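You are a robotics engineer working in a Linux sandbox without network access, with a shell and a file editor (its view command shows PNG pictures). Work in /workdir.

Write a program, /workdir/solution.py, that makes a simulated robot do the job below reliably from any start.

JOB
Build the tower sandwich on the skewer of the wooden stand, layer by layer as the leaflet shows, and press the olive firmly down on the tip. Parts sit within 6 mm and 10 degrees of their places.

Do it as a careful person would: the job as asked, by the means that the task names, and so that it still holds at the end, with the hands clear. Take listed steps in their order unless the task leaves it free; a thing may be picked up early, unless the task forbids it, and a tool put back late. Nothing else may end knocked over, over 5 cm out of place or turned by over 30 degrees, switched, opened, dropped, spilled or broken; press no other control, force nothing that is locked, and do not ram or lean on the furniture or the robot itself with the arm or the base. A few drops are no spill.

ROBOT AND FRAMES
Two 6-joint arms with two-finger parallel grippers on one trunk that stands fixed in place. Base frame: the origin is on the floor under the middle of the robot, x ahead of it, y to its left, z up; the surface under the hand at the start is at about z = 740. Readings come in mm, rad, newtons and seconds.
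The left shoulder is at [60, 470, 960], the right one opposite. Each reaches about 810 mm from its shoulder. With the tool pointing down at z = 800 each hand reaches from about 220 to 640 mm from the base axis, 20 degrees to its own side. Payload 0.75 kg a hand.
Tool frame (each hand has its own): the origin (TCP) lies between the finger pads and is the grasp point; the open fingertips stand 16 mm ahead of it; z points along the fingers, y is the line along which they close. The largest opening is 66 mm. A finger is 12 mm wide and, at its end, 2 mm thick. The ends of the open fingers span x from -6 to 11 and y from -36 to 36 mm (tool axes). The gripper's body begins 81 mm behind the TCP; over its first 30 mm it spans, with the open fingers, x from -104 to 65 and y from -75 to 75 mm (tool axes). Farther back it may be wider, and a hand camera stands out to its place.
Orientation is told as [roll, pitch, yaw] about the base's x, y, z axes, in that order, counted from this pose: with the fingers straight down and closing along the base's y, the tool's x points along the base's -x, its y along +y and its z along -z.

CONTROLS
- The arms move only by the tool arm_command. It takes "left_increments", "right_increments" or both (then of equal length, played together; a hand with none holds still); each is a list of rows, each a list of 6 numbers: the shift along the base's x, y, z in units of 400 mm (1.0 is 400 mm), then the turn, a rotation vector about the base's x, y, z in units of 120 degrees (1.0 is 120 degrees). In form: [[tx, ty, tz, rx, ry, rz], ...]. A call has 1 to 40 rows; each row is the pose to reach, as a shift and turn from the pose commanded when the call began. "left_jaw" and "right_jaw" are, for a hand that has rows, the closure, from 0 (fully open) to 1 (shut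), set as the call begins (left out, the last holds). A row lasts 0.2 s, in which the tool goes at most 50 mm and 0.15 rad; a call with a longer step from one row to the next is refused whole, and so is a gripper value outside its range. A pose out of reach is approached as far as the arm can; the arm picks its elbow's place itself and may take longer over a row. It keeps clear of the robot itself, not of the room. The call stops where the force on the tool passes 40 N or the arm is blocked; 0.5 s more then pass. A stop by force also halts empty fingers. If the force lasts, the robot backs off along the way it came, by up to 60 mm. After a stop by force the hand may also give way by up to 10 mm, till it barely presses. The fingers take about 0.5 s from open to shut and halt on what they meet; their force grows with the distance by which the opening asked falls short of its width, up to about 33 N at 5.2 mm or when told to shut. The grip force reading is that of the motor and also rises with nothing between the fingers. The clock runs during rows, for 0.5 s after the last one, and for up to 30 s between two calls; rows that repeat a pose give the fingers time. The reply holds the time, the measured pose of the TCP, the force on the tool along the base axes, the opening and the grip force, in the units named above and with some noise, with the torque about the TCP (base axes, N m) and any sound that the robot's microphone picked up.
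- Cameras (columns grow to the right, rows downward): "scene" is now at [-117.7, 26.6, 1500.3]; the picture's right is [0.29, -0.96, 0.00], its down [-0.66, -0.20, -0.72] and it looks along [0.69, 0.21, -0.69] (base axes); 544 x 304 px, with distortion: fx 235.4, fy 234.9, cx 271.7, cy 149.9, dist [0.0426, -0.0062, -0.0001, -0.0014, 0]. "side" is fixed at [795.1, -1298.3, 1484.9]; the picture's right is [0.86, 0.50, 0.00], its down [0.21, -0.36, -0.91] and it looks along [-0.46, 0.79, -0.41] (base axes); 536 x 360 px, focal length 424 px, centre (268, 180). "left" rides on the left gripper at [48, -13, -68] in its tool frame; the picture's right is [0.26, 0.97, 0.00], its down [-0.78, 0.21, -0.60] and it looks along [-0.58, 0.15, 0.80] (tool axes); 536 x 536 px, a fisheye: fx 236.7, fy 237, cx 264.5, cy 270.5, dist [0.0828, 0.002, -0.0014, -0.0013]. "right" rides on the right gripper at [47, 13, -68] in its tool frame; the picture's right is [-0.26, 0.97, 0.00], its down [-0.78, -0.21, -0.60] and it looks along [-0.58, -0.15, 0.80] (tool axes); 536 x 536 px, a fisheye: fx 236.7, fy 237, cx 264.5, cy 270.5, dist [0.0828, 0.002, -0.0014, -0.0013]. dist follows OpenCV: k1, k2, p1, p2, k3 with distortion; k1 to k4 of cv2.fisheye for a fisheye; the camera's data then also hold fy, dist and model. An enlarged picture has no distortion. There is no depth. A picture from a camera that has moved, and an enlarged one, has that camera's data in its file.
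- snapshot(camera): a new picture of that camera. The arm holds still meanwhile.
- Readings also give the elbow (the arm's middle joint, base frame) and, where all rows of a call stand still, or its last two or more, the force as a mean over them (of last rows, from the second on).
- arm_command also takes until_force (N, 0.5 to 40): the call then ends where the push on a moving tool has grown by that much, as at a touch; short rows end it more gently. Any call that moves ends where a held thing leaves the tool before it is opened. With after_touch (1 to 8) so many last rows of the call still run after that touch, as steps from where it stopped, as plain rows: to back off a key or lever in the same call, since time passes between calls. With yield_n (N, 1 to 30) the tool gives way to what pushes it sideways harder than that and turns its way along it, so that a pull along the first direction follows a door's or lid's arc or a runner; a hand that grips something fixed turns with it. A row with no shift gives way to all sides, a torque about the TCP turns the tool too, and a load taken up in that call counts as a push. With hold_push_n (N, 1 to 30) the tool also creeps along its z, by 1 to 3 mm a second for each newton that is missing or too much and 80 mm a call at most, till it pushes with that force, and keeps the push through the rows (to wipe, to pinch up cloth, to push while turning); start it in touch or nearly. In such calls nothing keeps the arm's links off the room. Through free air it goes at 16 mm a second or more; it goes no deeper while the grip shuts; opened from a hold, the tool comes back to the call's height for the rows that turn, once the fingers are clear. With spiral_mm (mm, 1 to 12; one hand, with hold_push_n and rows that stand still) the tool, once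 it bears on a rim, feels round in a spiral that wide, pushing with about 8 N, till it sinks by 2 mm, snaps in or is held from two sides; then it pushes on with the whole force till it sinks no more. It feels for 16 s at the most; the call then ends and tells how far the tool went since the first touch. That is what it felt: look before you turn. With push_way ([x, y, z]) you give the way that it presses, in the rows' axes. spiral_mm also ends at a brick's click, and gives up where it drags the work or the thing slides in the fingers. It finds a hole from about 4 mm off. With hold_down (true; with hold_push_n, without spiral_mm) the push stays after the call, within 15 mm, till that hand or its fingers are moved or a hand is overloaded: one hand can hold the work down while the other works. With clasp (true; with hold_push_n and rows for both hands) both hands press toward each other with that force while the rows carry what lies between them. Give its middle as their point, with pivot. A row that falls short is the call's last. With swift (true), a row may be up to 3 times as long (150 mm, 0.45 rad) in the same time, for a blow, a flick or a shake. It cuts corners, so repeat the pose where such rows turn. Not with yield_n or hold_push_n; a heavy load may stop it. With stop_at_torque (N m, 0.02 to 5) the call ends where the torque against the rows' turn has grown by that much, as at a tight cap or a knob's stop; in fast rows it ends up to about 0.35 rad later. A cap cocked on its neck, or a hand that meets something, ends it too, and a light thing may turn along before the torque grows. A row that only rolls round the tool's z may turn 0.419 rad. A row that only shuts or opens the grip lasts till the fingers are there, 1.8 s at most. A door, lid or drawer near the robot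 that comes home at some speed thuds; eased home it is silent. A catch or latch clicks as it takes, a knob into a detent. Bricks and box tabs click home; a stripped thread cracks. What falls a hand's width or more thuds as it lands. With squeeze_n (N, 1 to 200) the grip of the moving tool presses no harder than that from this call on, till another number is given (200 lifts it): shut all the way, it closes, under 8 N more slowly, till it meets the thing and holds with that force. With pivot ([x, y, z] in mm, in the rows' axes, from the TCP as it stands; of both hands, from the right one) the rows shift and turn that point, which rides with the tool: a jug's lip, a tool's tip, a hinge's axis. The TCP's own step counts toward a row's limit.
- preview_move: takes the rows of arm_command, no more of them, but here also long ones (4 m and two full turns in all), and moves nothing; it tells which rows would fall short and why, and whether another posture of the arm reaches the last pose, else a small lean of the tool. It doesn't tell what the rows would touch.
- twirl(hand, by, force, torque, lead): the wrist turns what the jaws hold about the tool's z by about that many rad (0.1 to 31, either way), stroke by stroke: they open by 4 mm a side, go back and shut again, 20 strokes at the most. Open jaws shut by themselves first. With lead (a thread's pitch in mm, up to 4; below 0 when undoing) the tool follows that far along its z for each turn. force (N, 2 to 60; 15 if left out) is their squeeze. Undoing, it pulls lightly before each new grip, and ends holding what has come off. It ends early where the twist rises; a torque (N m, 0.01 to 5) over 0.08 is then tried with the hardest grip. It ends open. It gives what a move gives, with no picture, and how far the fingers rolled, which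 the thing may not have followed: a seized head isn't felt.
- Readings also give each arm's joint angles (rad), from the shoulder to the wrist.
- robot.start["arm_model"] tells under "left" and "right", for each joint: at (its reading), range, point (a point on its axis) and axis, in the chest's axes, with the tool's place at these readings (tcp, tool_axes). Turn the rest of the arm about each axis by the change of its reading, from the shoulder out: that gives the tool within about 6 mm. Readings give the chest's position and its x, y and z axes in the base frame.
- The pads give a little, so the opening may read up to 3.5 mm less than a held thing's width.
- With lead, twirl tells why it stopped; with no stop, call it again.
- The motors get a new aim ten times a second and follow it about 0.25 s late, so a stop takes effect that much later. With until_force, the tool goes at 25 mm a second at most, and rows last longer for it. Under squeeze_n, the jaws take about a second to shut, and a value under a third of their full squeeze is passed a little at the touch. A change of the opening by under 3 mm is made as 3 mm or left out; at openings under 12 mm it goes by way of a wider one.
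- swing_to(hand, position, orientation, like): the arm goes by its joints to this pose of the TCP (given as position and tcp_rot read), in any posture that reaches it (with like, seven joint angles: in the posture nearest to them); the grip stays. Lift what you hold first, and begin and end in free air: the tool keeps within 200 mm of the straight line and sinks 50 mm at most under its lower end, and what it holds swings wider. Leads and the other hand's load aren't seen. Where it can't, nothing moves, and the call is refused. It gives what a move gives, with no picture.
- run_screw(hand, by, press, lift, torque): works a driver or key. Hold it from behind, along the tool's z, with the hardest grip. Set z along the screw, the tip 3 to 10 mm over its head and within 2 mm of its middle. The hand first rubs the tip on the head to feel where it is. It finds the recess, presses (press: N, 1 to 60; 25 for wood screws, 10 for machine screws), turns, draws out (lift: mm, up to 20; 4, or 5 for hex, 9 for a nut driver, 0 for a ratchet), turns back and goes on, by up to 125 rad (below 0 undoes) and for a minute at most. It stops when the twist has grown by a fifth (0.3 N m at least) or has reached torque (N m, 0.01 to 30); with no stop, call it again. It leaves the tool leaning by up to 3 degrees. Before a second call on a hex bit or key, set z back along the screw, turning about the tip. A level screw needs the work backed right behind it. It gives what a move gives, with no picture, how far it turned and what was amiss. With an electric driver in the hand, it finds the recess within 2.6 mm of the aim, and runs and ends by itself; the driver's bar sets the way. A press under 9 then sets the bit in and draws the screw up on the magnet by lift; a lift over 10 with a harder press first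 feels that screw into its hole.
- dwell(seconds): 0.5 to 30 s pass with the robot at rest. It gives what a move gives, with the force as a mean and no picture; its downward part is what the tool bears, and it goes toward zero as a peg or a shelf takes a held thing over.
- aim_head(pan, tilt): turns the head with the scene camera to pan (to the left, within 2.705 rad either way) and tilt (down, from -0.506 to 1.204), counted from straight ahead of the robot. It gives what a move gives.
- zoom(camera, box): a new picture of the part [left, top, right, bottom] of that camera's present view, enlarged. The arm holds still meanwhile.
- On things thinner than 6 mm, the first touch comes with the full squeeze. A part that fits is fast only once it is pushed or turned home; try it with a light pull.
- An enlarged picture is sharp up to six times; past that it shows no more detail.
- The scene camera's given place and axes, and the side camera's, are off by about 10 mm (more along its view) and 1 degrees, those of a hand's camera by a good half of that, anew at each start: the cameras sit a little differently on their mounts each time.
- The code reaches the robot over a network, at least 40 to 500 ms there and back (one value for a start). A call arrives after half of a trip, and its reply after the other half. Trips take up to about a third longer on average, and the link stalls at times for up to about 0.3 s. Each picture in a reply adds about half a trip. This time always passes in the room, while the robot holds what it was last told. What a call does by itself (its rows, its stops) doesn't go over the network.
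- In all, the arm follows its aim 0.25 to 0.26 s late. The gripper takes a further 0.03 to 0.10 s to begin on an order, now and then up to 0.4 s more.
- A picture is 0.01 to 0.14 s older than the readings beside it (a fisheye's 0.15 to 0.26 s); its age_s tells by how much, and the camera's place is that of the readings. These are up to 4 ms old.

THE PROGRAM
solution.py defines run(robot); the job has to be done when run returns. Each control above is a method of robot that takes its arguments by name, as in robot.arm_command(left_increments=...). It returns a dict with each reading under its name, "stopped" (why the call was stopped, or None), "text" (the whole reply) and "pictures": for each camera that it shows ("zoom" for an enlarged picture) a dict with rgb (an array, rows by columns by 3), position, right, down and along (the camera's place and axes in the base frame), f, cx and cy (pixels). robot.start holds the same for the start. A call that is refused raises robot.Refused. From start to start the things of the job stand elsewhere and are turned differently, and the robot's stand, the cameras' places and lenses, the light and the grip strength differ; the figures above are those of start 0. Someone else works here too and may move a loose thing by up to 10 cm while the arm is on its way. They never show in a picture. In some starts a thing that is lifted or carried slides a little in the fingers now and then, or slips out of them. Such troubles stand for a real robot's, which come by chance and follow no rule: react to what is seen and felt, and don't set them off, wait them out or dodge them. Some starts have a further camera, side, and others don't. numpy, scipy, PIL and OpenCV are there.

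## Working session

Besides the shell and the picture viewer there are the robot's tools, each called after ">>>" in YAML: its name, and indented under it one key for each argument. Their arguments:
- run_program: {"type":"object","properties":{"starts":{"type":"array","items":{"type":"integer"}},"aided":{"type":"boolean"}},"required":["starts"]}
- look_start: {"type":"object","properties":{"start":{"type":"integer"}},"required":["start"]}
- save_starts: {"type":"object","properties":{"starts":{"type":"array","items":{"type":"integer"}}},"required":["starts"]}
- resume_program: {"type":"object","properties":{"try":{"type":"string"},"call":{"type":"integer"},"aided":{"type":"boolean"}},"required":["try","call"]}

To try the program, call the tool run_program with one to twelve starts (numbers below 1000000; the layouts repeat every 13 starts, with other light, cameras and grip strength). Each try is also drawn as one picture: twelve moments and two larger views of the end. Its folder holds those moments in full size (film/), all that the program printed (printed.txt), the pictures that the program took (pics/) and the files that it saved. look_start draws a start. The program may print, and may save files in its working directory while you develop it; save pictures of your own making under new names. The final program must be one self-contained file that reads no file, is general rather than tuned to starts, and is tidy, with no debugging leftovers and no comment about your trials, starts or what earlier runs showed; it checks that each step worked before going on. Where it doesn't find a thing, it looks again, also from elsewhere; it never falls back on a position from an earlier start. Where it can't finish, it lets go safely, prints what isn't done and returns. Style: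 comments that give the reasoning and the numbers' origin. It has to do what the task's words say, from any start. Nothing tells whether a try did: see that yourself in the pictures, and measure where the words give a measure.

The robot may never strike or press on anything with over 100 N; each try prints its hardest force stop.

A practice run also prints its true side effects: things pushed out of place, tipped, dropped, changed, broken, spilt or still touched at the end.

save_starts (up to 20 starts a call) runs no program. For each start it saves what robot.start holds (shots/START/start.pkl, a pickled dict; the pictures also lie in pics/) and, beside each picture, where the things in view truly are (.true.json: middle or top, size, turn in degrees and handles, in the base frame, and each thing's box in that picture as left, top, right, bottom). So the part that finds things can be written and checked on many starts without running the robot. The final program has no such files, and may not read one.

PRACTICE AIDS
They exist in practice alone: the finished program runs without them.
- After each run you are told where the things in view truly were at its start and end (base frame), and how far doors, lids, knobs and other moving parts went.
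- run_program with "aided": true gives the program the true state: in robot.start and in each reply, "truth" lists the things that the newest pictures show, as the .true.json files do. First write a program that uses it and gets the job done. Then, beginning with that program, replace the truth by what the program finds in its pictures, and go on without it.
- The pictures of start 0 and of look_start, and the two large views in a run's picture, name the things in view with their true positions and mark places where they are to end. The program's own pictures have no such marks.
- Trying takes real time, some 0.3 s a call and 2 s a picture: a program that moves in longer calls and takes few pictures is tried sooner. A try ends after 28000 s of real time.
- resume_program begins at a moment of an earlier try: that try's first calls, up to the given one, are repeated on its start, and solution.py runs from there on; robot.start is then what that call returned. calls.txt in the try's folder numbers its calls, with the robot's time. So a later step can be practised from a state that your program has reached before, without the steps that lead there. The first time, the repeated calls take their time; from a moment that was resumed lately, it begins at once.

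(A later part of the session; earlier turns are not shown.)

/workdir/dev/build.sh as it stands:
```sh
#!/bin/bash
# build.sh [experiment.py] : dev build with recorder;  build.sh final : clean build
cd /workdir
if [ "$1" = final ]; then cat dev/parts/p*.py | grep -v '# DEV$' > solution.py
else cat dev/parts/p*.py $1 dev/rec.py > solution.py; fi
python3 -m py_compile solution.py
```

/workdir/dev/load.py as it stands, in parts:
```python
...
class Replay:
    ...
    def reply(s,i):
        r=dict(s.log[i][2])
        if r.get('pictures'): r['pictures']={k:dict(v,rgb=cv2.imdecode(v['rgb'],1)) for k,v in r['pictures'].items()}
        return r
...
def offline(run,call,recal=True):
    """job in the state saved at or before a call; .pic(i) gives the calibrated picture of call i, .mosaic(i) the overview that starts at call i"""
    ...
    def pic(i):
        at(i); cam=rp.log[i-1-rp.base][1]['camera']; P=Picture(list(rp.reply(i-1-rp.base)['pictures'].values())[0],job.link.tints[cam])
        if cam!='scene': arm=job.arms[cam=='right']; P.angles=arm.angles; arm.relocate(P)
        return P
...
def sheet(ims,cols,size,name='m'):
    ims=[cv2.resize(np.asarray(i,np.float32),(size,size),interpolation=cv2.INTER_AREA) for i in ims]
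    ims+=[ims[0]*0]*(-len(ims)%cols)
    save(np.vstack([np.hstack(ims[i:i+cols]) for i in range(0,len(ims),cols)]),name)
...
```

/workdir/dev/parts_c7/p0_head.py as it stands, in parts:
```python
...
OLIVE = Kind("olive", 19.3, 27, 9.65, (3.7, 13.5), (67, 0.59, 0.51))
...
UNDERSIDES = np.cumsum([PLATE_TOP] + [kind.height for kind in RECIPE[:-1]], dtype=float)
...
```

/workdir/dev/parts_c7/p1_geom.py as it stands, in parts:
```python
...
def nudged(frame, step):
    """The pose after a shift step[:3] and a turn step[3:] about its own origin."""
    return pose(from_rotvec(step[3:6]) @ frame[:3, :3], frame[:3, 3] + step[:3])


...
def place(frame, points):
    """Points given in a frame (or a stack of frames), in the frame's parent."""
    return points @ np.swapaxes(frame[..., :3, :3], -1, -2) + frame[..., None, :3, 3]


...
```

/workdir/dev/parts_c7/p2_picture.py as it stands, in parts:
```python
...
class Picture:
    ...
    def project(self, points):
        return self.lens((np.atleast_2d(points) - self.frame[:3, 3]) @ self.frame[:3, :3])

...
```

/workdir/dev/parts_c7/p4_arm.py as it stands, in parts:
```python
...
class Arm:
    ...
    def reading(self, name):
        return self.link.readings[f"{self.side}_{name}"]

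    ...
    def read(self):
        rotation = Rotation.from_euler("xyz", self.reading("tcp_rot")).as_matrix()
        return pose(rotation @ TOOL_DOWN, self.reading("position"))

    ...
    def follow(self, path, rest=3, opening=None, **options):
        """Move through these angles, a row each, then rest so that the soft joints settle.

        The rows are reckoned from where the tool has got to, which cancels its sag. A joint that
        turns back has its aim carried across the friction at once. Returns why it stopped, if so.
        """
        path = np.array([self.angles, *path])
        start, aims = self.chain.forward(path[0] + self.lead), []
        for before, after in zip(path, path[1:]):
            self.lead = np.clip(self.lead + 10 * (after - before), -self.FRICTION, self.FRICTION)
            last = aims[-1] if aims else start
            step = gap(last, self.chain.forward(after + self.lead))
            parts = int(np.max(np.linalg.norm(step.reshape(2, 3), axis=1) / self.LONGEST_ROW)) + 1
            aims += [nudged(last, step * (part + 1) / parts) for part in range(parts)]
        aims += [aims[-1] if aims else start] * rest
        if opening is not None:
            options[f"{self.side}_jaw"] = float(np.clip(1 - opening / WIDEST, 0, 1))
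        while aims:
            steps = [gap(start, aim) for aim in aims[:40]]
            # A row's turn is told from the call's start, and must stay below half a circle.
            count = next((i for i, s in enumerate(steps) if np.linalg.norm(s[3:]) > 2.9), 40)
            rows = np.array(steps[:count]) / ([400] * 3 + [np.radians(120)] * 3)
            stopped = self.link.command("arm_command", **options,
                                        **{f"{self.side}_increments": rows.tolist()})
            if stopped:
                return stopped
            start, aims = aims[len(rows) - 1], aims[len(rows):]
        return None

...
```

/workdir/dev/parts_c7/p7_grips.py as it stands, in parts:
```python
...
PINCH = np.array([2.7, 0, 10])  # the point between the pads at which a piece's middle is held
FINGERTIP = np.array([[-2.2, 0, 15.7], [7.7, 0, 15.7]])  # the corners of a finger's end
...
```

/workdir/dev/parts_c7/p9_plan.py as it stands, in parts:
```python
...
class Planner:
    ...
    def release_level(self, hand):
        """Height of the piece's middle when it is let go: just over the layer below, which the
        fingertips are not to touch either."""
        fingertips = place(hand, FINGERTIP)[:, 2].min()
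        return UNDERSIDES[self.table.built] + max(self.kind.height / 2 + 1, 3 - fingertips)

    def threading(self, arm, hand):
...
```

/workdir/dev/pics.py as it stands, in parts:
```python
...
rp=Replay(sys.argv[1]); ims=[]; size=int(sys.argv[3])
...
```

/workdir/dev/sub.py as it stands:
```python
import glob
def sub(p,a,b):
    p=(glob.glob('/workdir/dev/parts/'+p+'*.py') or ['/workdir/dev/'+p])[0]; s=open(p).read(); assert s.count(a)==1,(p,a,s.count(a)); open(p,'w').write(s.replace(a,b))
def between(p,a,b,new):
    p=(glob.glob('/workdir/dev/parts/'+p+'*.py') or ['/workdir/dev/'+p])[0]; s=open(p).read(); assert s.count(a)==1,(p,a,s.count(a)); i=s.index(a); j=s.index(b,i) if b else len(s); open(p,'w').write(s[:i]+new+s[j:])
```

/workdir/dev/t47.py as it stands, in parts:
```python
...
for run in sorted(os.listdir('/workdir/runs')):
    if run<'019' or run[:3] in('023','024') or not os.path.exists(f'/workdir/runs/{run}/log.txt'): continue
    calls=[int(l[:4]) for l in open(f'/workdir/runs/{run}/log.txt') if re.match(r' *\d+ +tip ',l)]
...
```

View /workdir/runs/026_start302/film.png

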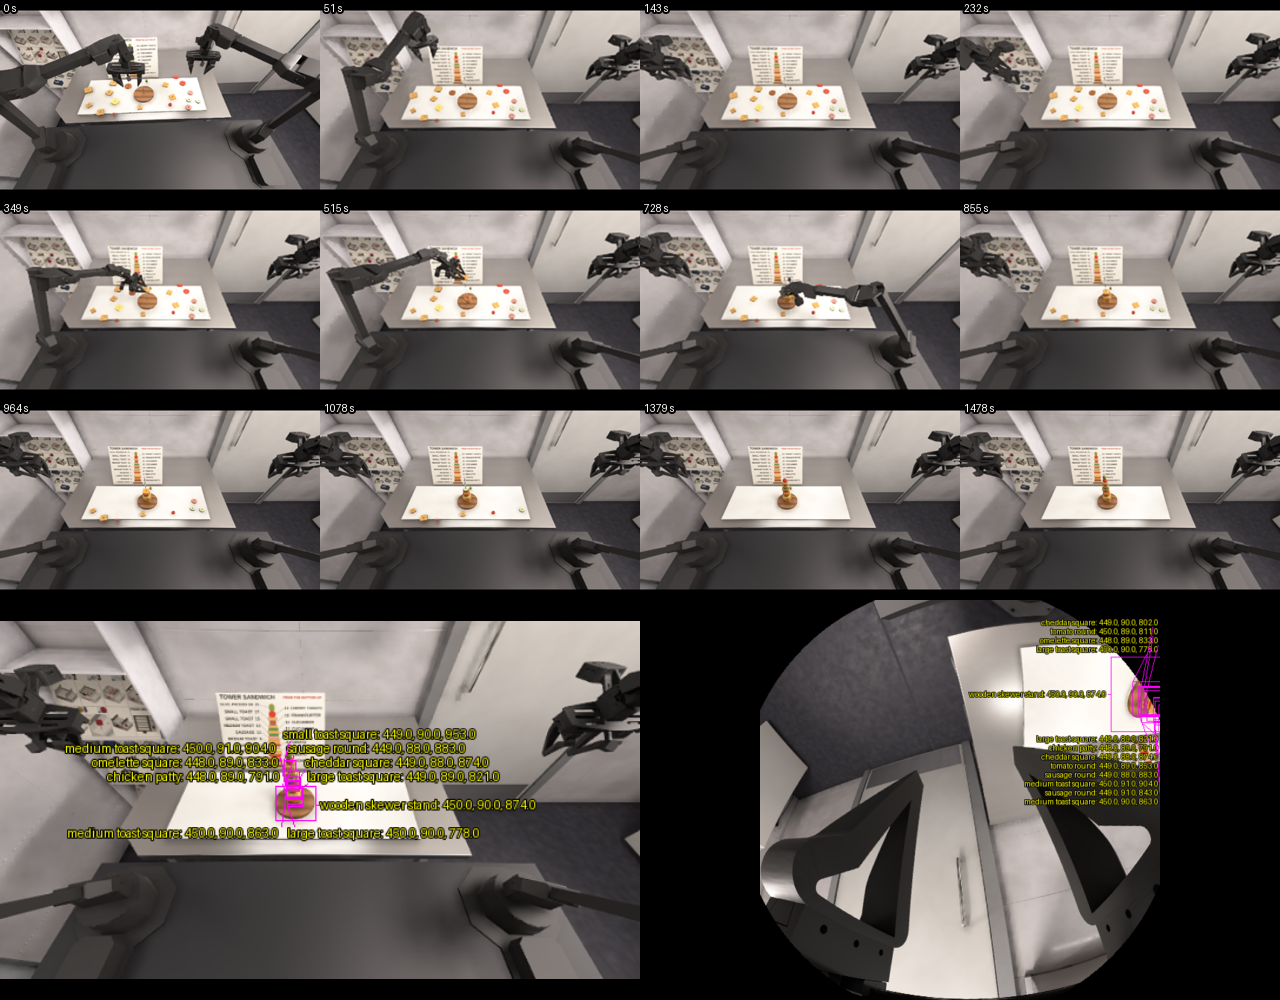

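```bash
cd /workdir; ls runs/026_start302 | head -30; ls runs/026_start302/pics | wc -l; sed -n '/LAYER 9 /,/LAYER 12/p' runs/026_start302/log.txt | cut -c1-170; head -3 runs/026_start302/log.txt; grep -m3 table runs/026_start302/log.txt; cat dev/load.py; cat dev/pics.py
```

```text
calls.txt
film
film.png
log.txt
pics
printed.txt
rec.stream
solution.py
state.pkl
706
 416 LAYER 9 medium toast at (473, 353, 758) tilt 0.00 left lean -0.75 cost 0.2 heading 62 
 418   locate [ 0.15  0.2  -0.03] [-0.  0.  1.] 0.58
 418     both [ 0.13  0.17 -0.04] [-0.  0.  1.] 0.31
 420   at grip [-0.89  0.62  0.33  0.2  -0.14  0.06]
 423   held [0.15 0.4 ] 0.63 swing 1.2 0.85 width 38.1 4.3
 425   tip [-0.55  0.35] 0.66 heading 90 cost 0.0
 427   held [-0.6  -0.65] 0.60 swing 0.0 0.00 width 38.1 3.9
 429   through [-1.23  0.31  2.9 ]
 430   held [ 0.6 -0.2] 0.60 swing 0.0 0.00 width 38.1 4.2
 434   down [ 0.36  0.83 -0.4 ] [3.1, -0.9, 4.4] 38.1
 445   grown? 1.00 0.2 [34.28  0.54  0.88]
 445 table 9 [449.14  92.14] 89.7 10 []
 445 LAYER 10 cheddar at (417, -120, 756) tilt 0.00 right lean -0.7 cost 6.1 heading -70 RELAY
 447   locate [ 0.89 -0.85 -0.06] [-0.  0.  1.] 0.46
 447     both [ 0.86 -0.83 -0.08] [-0.  0.  1.] 0.43
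 449   at grip [ 0.41 -0.18 -0.36  0.03  0.33 -0.13]
 451   set down at [374.22 -25.   756.5 ] 160
 466   grown? 0.00 8.1 [33.86  0.53  0.85]
 466   found cheddar at (374, -24, 756) tilt 0.00
 466 table 9 [449.14  92.15] 89.7 10 []
 466 LAYER 10 cheddar at (374, -24, 756) tilt 0.00 left lean -0.75 cost 0.2 heading 161 
 469   locate [ 0.01 -1.69 -0.02] [-0.  0.  1.] 1.35
 469     both [-0.27 -0.35 -0.01] [0. 0. 1.] 0.72
 474   at grip [ 0.31 -1.34  1.39 -0.28 -0.25  0.05]
 477   held [-0.45 -0.05] 0.77 swing 0.3 0.84 width 37.4 3.5
 480   tip [-0.7   0.65] 0.65 heading 90 cost 0.0
 482   held [ 0.45 -0.35] 0.72 swing -0.0 0.00 width 37.4 3.5
 484   through [-0.57 -0.97  0.28]
 485   held [ 0.3  -0.05] 0.71 swing -0.0 0.00 width 37.4 3.7
 488   down [-0.58  0.72 -1.08] [-6.3, 4.5, 3.1] 37.4
 499   grown? 1.00 0.1 [34.12  0.73  1.05]
 499 table 10 [449.09  92.18] 89.7 9 []
 499 LAYER 11 sausage at (455, -261, 757) tilt 0.00 right lean -0.87 cost 0.7 heading -62 
 501   locate [ 0.06 -0.14 -0.01] [-0.  0.  1.] 0.38
 501     both [ 0.06 -0.13 -0.01] [-0.  0.  1.] 0.29
 503   at grip [ 0.49  0.77  0.39  0.07 -0.04 -0.03]
 506   held [-0.6 -0.5] 0.64 swing 0.2 0.87 width 39.9 3.8
 509   tip [0.05 0.05] 0.49 heading -144 cost 0.0
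 511   held [0.9 0.4] 0.67 swing 0.0 0.00 width 39.9 4.3
 514   through [ 0.1  -0.72 -0.85]
 515   held [ 0.3 -0.2] 0.73 swing 0.0 0.00 width 39.9 4.4
 518   down [-0.03 -0.06  0.31] [-4.4, -7.2, 4.5] 39.9
 530   grown? 0.99 0.1 [10.54  0.36  0.94]
 530 table 11 [449.09  92.18] 89.7 8 []
 530 LAYER 12 cucumber at (388, -238, 756) tilt 0.00 right lean -0.87 cost 0.7 heading 167 
  13   grown? 0.00 4.3 [26.18  0.52  0.6 ]
  13 table 0 [450.18  92.24] 89.7 19 []
  71   grown? 0.00 3.9 [26.21  0.52  0.61]
  13 table 0 [450.18  92.24] 89.7 19 []
  71 table 0 [449.32  92.51] 90.2 19 []
 132 table 0 [449.22  92.13] 89.7 19 []
import glob,pickle,sys,json,os,time
_src=''.join(open(f).read() for f in sorted(glob.glob('/workdir/dev/parts/p*.py')))
open('/tmp/joined.py','w').write(_src)
exec(compile(_src,'/tmp/joined.py','exec'))
np.set_printoptions(precision=2,suppress=True,linewidth=220)
def save(img,name='m'): cv2.imwrite(f'/workdir/dev/out/{name}.png',np.clip(img,0,255).astype(np.uint8)[...,::-1] if img.ndim==3 else np.clip(img,0,255).astype(np.uint8))
def truth(s):
    seen={}
    for f in glob.glob(f'/workdir/shots/{s%13}/pics/*.true.json'):
        for t in json.load(open(f))['things']: seen[(t['name'],tuple(t['centre']))]=t
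    return list(seen.values())
class Replay:
    """serves the recorded replies in order"""
    class Refused(Exception): pass
    def __init__(s,run):
        d=read_rec(run); s.start=d['start']; s.log=d['log']; s.i=0; s.base=d.get('base',0)
    def reply(s,i):
        r=dict(s.log[i][2])
        if r.get('pictures'): r['pictures']={k:dict(v,rgb=cv2.imdecode(v['rgb'],1)) for k,v in r['pictures'].items()}
        return r
    def __getattr__(s,name):
        def f(**kw):
            if s.i>=len(s.log): raise EOFError
            assert s.log[s.i][0]==name,(s.i,s.log[s.i][0],name)
            s.i+=1; return s.reply(s.i-1)
        return f
_r=open('/workdir/dev/rec.py').read(); exec(_r[_r.index('def restore'):_r.index('def resumed')])
def snap(job): pass
def stamp(m): pass
def trace(): import traceback; traceback.print_exc()
def offline(run,call,recal=True):
    """job in the state saved at or before a call; .pic(i) gives the calibrated picture of call i, .mosaic(i) the overview that starts at call i"""
    rp=Replay(run); job=Job(rp); job.rp=rp; st=pickle.load(open(f'/workdir/runs/{run}/state.pkl','rb'))['states']
    restore(job,([s for s in st if s['call']<=call] or st[:1])[-1])
    if recal and os.path.exists(f'/workdir/runs/{run}/recal.pkl'):
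        es,job.scene_error=pickle.load(open(f'/workdir/runs/{run}/recal.pkl','rb'))
        for a,e in zip(job.arms,es): a.errors=e
    def at(i):
        j=i-1-rp.base
        while j>=0 and rp.log[j][0] in('zoom','snapshot'): j-=1
        job.link.readings=rp.reply(j) if j>=0 else rp.start
    def pic(i):
        at(i); cam=rp.log[i-1-rp.base][1]['camera']; P=Picture(list(rp.reply(i-1-rp.base)['pictures'].values())[0],job.link.tints[cam])
        if cam!='scene': arm=job.arms[cam=='right']; P.angles=arm.angles; arm.relocate(P)
        return P
    def mosaic(i):
        m=stitch(pic(i),[pic(i+k) for k in range(1,7)]); m.frame=nudged(m.given,job.scene_error); return m
    job.at,job.pic,job.mosaic=at,pic,mosaic
    v=([s for s in st if s['call']<=call] or st[:1])[-1].get('view')
    if v: job.table.view=mosaic(v[1]) if v[0]==run else offline(v[0],0).mosaic(v[1]); job.table.view.frame=nudged(job.table.view.given,job.scene_error)
    at(call)
    return job
def sheet(ims,cols,size,name='m'):
    ims=[cv2.resize(np.asarray(i,np.float32),(size,size),interpolation=cv2.INTER_AREA) for i in ims]
    ims+=[ims[0]*0]*(-len(ims)%cols)
    save(np.vstack([np.hstack(ims[i:i+cols]) for i in range(0,len(ims),cols)]),name)
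def poly(im,px,c): cv2.polylines(im,[(px*16).astype(np.int32)],True,c,1,cv2.LINE_8,4)
def note(*a): print(*a)
NAMES={'large toast square':LARGE_TOAST,'medium toast square':MEDIUM_TOAST,'small toast square':SMALL_TOAST,'chicken patty':PATTY,'cheddar square':CHEDDAR,'tomato round':TOMATO,'omelette square':OMELETTE,'sausage round':SAUSAGE,'cucumber round':CUCUMBER}
def from_truth(s):
    class R: start=pickle.load(open(f'/workdir/shots/{s}/start.pkl','rb')); Refused=Exception
    job=Job(R)
    for t in truth(s):
        if 'stand' in t['name']: job.table.stand=np.array(t['centre'][:2]); job.table.grain=np.radians(t['yaw'])
        elif t['name'] in NAMES: job.table.pieces.append(Piece(NAMES[t['name']],upright(*t['centre'],np.radians(t['yaw']))))
    job.table.board=Box(457,90,0,159,438,0,BOARD_Z)
    return job
# pics.py run cols size call call ... : sheet of the pictures of these calls
exec(open('/workdir/dev/load.py').read())
rp=Replay(sys.argv[1]); ims=[]; size=int(sys.argv[3])
calls=[c for a in sys.argv[4:] for c in (range(int(a.split('-')[0]),int(a.split('-')[1])+1) if '-' in a else [int(a)])]
for c in calls:
    r=rp.reply(c-1-rp.base)
    if r.get('pictures'):
        im=list(r['pictures'].values())[0]['rgb']; h,w=im.shape[:2]; k=max(h,w); o=np.zeros((k,k,3),np.uint8); o[:h,:w]=im
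        o=cv2.resize(o,(size,size),interpolation=cv2.INTER_AREA); cv2.putText(o,str(c),(2,14),0,0.5,(0,0,255),2); ims.append(o)
sheet(ims,int(sys.argv[2]),size)
```

```bash
cd /workdir; sed -n '421,440p;475,493p' runs/026_start302/calls.txt | cut -c1-110; python3 dev/pics.py 026_start302 4 330 418 423 430 437 469 477 485 491 492 521 522 552
```

```text
421 824.9 s arm_command
422 826.4 s arm_command
423 826.7 s zoom
424 830.4 s arm_command
425 830.8 s zoom
426 833.0 s arm_command
427 833.3 s zoom
428 835.4 s arm_command
429 837.6 s arm_command
430 837.9 s zoom
431 840.2 s arm_command
432 842.2 s arm_command
433 844.1 s arm_command
434 845.9 s arm_command
435 847.7 s arm_command
436 849.5 s arm_command
437 849.9 s zoom
438 855.0 s arm_command
439 855.3 s snapshot
440 855.8 s zoom
475 925.0 s arm_command
476 926.4 s arm_command
477 926.7 s zoom
478 933.6 s arm_command
479 940.2 s arm_command
480 940.5 s zoom
481 942.7 s arm_command
482 943.0 s zoom
483 945.1 s arm_command
484 947.5 s arm_command
485 947.9 s zoom
486 950.2 s arm_command
487 952.5 s arm_command
488 954.4 s arm_command
489 956.6 s arm_command
490 958.4 s arm_command
491 958.7 s zoom
492 963.7 s arm_command
493 964.0 s snapshot
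```

View /workdir/dev/out/m.png

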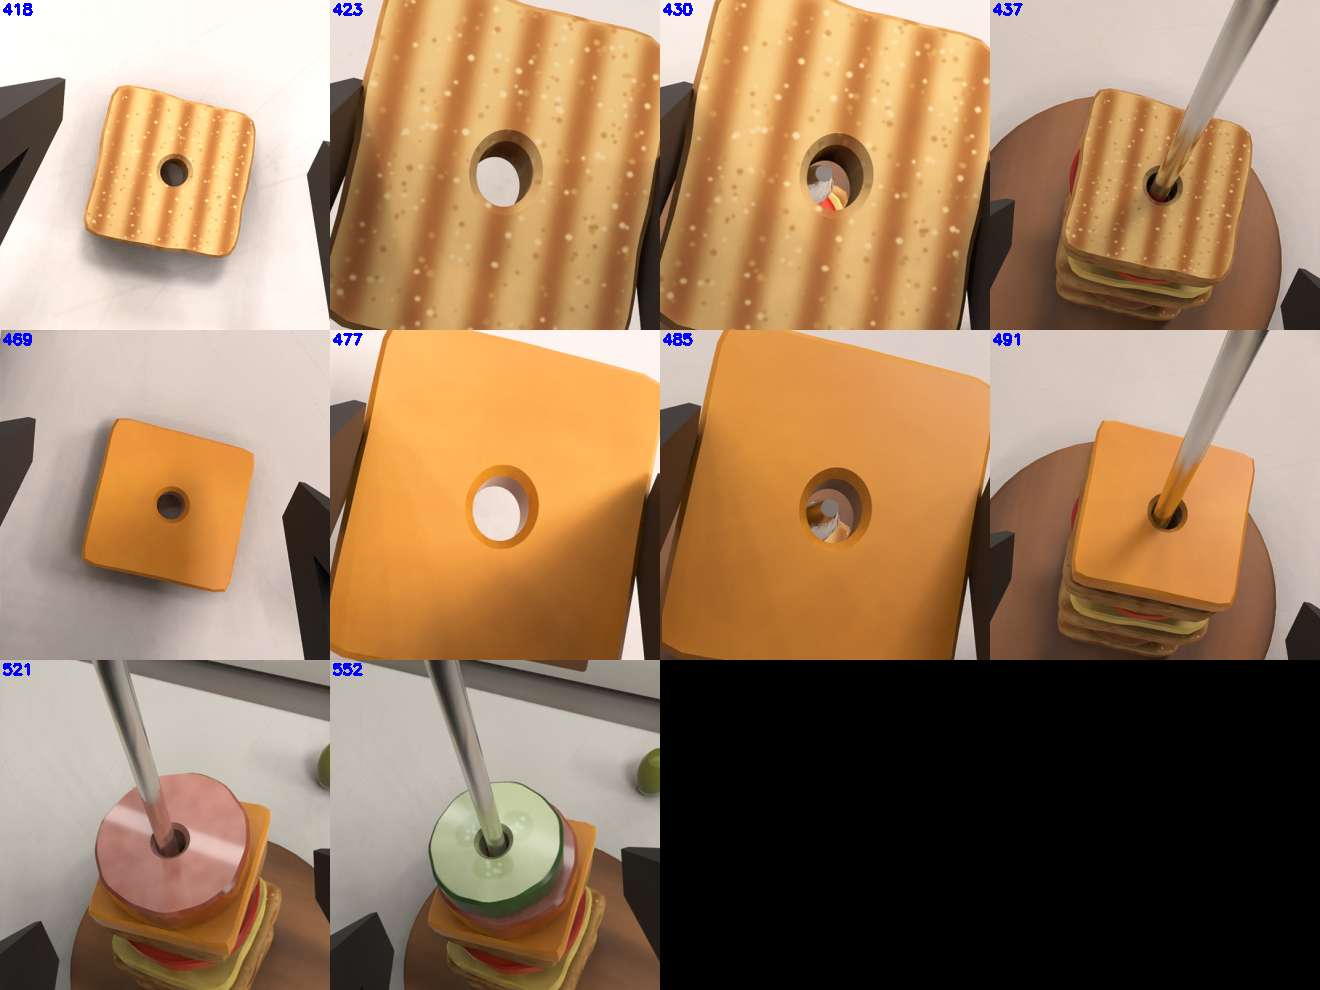

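```bash
cd /workdir; cat > dev/t50.py <<'EOF'
# tower crops of all overviews of a run
exec(open('/workdir/dev/load.py').read())
import re
run=sys.argv[1]; lo=int(sys.argv[2]); z0,z1=map(float,sys.argv[3:5])
job=offline(run,700)
calls=[int(l.split()[0]) for l in open(f'/workdir/runs/{run}/log.txt') if ' table ' in l]
ims=[]
for c in [c for c in calls if c>=lo][:12]:
    best=None
    for k in range(c-5,c+1):
        P=job.pic(k); P.frame=nudged(P.given,job.scene_error)
        px=P.project([(*job.table.stand,(z0+z1)/2)])[0]
        m=np.minimum(px,P.size-px).min()
        if best is None or m>best[0]: best=(m,P,px)
    _,P,px=best
    im=cv2.getRectSubPix(P.rgb,(110,110),tuple(map(float,px)))
    im=cv2.resize(im,(330,330),interpolation=cv2.INTER_CUBIC); cv2.putText(im,str(c),(2,14),0,0.5,(0,0,255),2); ims.append(im)
sheet(ims,4,330)
EOF
python3 dev/t50.py 026_start302 490 860 880
```

```text
(no output)
```

View /workdir/dev/out/m.png

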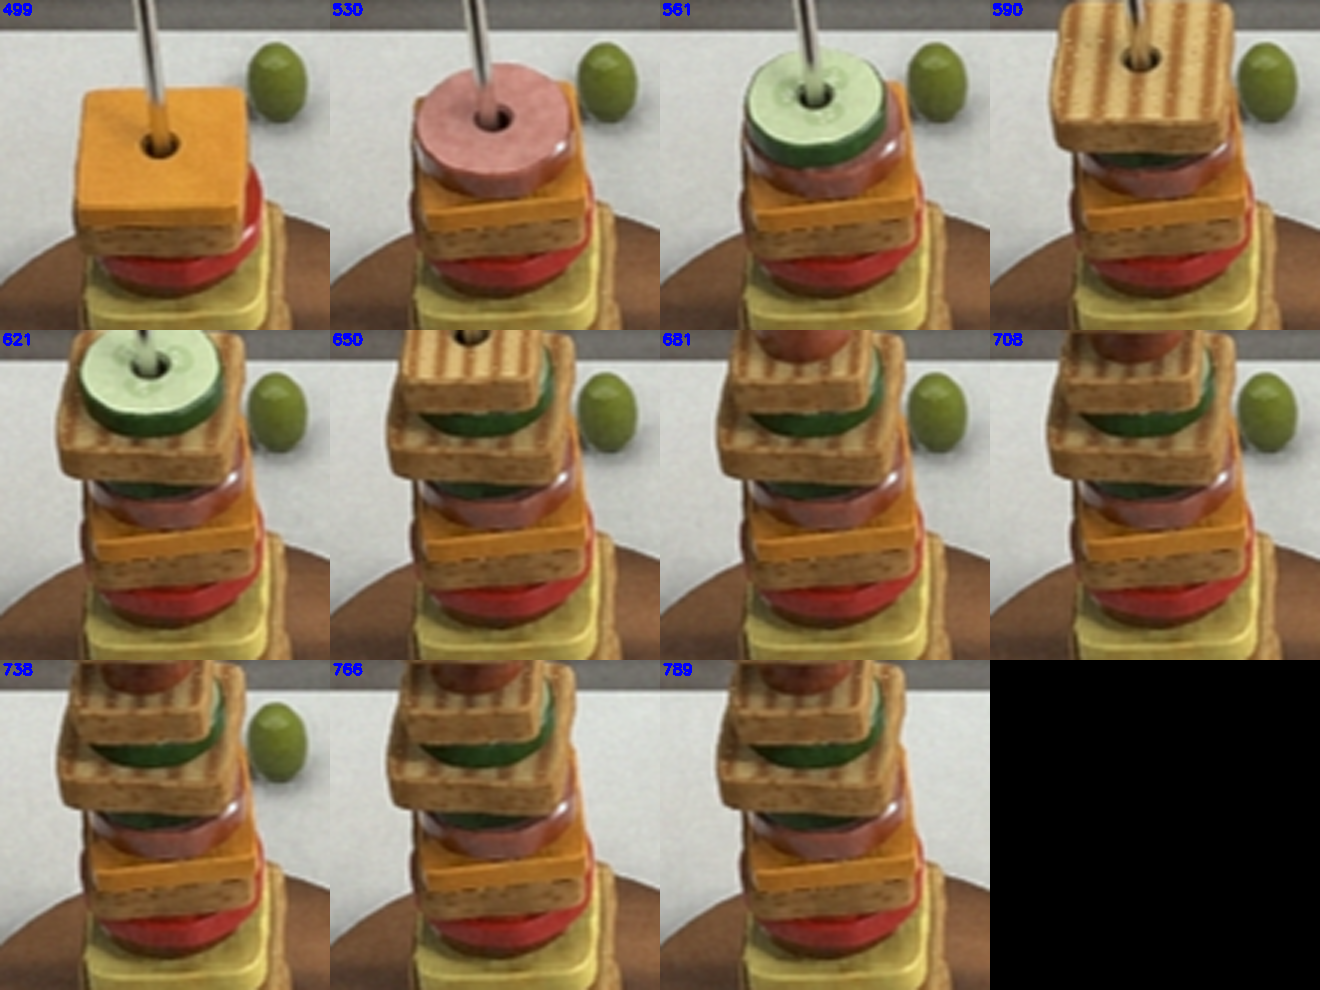

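```bash
cd /workdir; cat > dev/t51.py <<'EOF'
exec(open('/workdir/dev/load.py').read())
run=sys.argv[1]; side=sys.argv[2]; a,b=map(int,sys.argv[3:5])
job=offline(run,a); arm=job.arms[side=='right']
print('built',job.table.built,'top of layer below',UNDERSIDES[job.table.built],job.table.stand)
for c in range(a,b+1):
    name,kw,r=job.rp.log[c-1-job.rp.base][:3]
    if name!='arm_command': continue
    job.link.readings=job.rp.reply(c-1-job.rp.base)
    T=arm.tool; rows=np.array(kw[side+'_increments'])
    print(c,len(rows),rows[-1]*([400]*3+[120]*3),'pinch',place(T,PINCH[None])[0],'tips z',place(T,FINGERTIP)[:,2],'roll %.2f'%np.degrees(T[2,1]),'head %.1f'%np.degrees(np.arctan2(T[1,1],T[0,1])-np.pi/2),arm.reading('force'),arm.reading('width'))
EOF
python3 dev/t51.py 026_start302 right 509 522;  python3 dev/pics.py 026_start302 4 330 506 511 515 521
```

```text
built 9 top of layer below 869.0 [449.14  92.15]
510 6 [ 72.4   -3.83 -13.41   1.92   0.69  -0.22] pinch [ 448.36   90.33 1034.29] tips z [1026.88 1034.48] roll -0.34 head -144.0 [-10.6, -17.0, -3.7] 39.9
512 7 [ -2.06   1.62 -26.17  -1.1    0.44   0.17] pinch [ 448.     91.13 1011.12] tips z [1003.68 1011.17] roll -0.05 head -143.8 [-0.2, -0.7, 4.5] 39.9
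513 4 [ 1.55  2.14  5.27  0.72 -0.64 -0.16] pinch [ 448.79   92.78 1011.96] tips z [1004.54 1012.09] roll -0.24 head -144.3 [-5.5, -11.0, 0.0] 39.9
514 7 [  1.46  -3.75 -20.17  -0.81   0.28   0.14] pinch [448.99  91.23 995.23] tips z [987.8  995.32] roll 0.03 head -143.9 [1.5, 3.1, 4.6] 39.9
516 6 [ -2.66   1.98 -49.92   0.13  -0.09   0.32] pinch [448.83  90.8  947.17] tips z [939.74 947.27] roll 0.02 head -143.9 [1.0, 2.2, 4.4] 39.9
517 7 [ -0.26   0.82 -52.69   0.09  -0.02   0.14] pinch [448.25  90.73 894.63] tips z [887.21 894.74] roll 0.03 head -144.3 [1.5, 2.3, 3.6] 39.9
518 5 [ 4.34  1.73 -2.14  0.52 -0.23  0.13] pinch [449.27  91.91 888.79] tips z [881.37 888.94] roll 0.30 head -143.9 [-4.4, -7.2, 4.5] 39.9
519 2 [0. 0. 0. 0. 0. 0.] pinch [449.38  91.91 888.61] tips z [881.19 888.77] roll 0.14 head -143.9 [-2.7, -3.7, 3.2] 56.0
520 4 [-29.95 -20.45  45.56   0.93  -0.62   0.02] pinch [422.03  71.2  910.74] tips z [903.31 910.81] roll 0.26 head -143.5 [9.4, 14.5, -4.5] 56.0
522 30 [ -24.99 -540.09  184.39   81.46   34.52 -138.09] pinch [ 397.57 -468.89 1114.86] tips z [1110.33 1108.73] roll -18.48 head 44.5 [10.0, 0.5, 4.2] 56.0
```

```bash
cd /workdir; sed -n '/LAYER 9 /,/LAYER 13/p' runs/026_start307/log.txt | cut -c1-150;  python3 dev/t50.py 026_start307 420 860 880
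```

```text
 406 LAYER 9 medium toast at (351, 356, 758) tilt 0.00 left lean -0.75 cost 0.2 heading -103 
 408   locate [ 0.79  0.34 -0.02] [-0.  0.  1.] 0.62
 408     both [ 0.68  0.34 -0.04] [-0.  0.  1.] 0.42
 410   at grip [ 1.07  0.18  0.05  0.11 -0.01  0.15]
 413   held [0.3  0.85] 0.68 swing 1.2 0.79 width 38.1 4.0
 415   tip [-0.7 -0.7] 0.44 heading 166 cost 0.0
 417   held [-1.05 -0.8 ] 0.54 swing 0.0 0.00 width 38.1 4.3
 421   through [ 1.04 -0.15  1.51]
 422   held [ 0.45 -0.2 ] 0.55 swing 0.0 0.00 width 37.9 3.5
 426   down [ 0.6  -0.28  2.34] [-5.5, 6.6, 6.1] 37.7
 438   grown? 1.00 0.2 [34.55  0.53  0.86]
 438 table 9 [444.19  90.38] 165.7 10 []
 438 LAYER 10 cheddar at (608, 77, 756) tilt 0.00 left lean -0.7 cost 6.4 heading 136 
 440   locate [-0.51 -1.22 -0.03] [-0.  0.  1.] 1.37
 440     both [ 0.05 -0.15 -0.03] [-0.  0.  1.] 0.73
 442   at grip [-0.95  0.08  0.69  0.11  0.03 -0.01]
 445   held [-9.45  0.7 ] 0.77 swing 3.1 0.86 width 37.1 4.4
 447   tip [-0.25  1.1 ] 0.52 heading 76 cost 0.0
 449   held [ 0.3  -0.05] 0.80 swing 0.0 0.00 width 37.1 4.1
 452   through [-1.36  0.43 -1.45]
 453   held [ 0.15 -0.2 ] 0.75 swing 0.0 0.00 width 36.9 4.2
 456   down [-0.15  1.14 -1.62] [-9.5, 6.2, 1.9] 37.1
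 467   grown? 1.00 0.5 [34.58  0.7   1.02]
 467 table 10 [444.17  90.41] 165.7 9 []
 467 LAYER 11 sausage at (561, -196, 757) tilt 0.00 right lean -0.75 cost 0.8 heading 155 
 469   locate [-0.29  0.05 -0.01] [-0.  0.  1.] 2.57
 469     both [-0.24  0.01 -0.01] [-0.  0.  1.] 1.27
 471   at grip [-0.08  0.83  0.94 -0.11  0.19  0.02]
 474   held [-0.    0.55] 0.76 swing 0.2 0.85 width 40.0 4.8
 476   tip [ 0.05 -0.1 ] 0.55 heading -140 cost 0.6
 478   held [-0.3   0.25] 0.72 swing 0.0 0.00 width 40.0 4.9
 483   through [-0.37  0.47  1.88]
 484   held [ 0.15 -0.8 ] 0.63 swing 0.0 0.00 width 40.0 4.2
 487   down [-0.63 -0.07 -0.34] [-5.6, -9.8, 3.0] 40.0
 499   grown? 0.99 0.2 [9.66 0.35 0.93]
 499 table 11 [444.18  90.38] 165.7 8 []
 499 LAYER 12 cucumber at (377, -323, 756) tilt 0.00 right lean -0.87 cost 0.7 heading 137 
 501   locate [ 0.11  0.21 -0.04] [-0.  0.  1.] 1.08
 501     both [ 0.15  0.12 -0.04] [-0.  0.  1.] 0.70
 503   at grip [ 0.88  0.96 -0.87 -0.13  0.13  0.13]
 506   held [0.75 0.4 ] 0.66 swing 1.7 0.89 width 35.2 5.4
 508   tip [-0.7  -0.25] 0.68 heading -144 cost 0.0
 510   held [-0.6  -0.35] 0.62 swing -0.0 0.00 width 35.2 5.7
 513   through [ 0.1  -0.84 -1.99]
 514   held [0.  0.1] 0.68 swing -0.0 0.00 width 35.2 5.5
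 517   down [-0.74 -0.36 -1.52] [-7.6, -15.2, 1.6] 35.2
 529   grown? 0.98 0.2 [78.77  0.23  0.96]
 529 table 12 [444.16  90.36] 165.7 7 []
 529 LAYER 13 medium toast at (441, 513, 758) tilt 0.00 left lean -0.7 cost 0.0 heading 87 
```

View /workdir/dev/out/m.png

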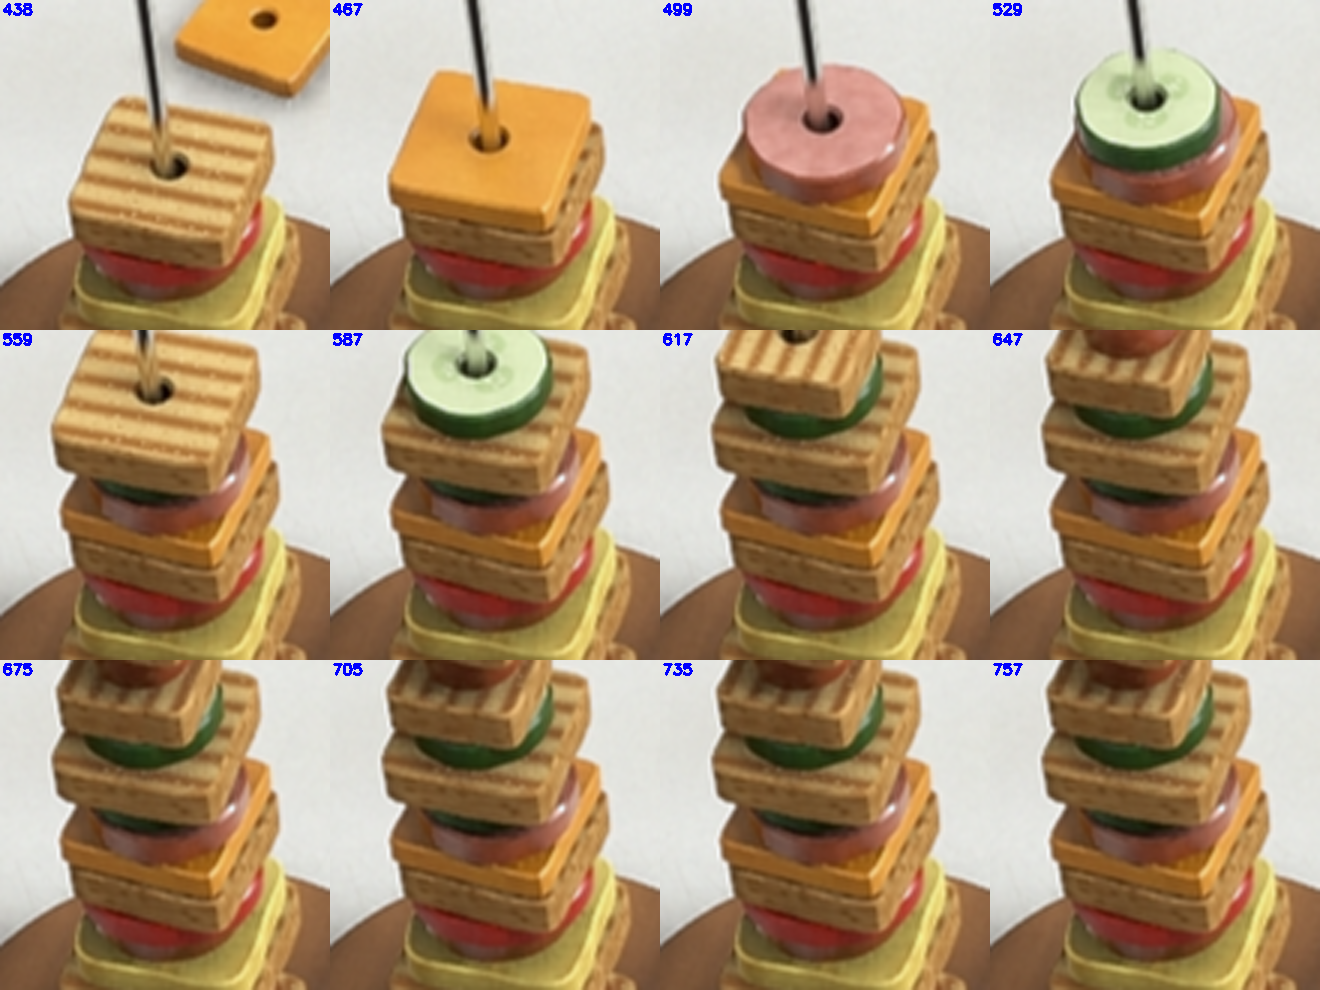

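```bash
cd /workdir; cat > /tmp/e2.py <<'EOF'
exec(open('dev/sub.py').read())
sub('p9', '''        """Height of the piece's middle when it is let go: just over the layer below, which the
        fingertips are not to touch either."""
        fingertips = place(hand, FINGERTIP)[:, 2].min()
        return UNDERSIDES[self.table.built] + max(self.kind.height / 2 + 1, 3 - fingertips)
''', '''        """Height of the piece's middle when it is let go. The layers turn at the lightest touch, and
        the hand's height is only good to 4 mm, so piece and fingertips stay that far over them.
        The olive needs all the hold that the tip can give it."""
        fingertips, spare = place(hand, FINGERTIP)[:, 2].min(), 1 if self.kind is OLIVE else 4
        return UNDERSIDES[self.table.built] + spare + max(self.kind.height / 2, 2 - fingertips)
''')
EOF
python3 /tmp/e2.py; dev/build.sh
```

```text
(no output)
```

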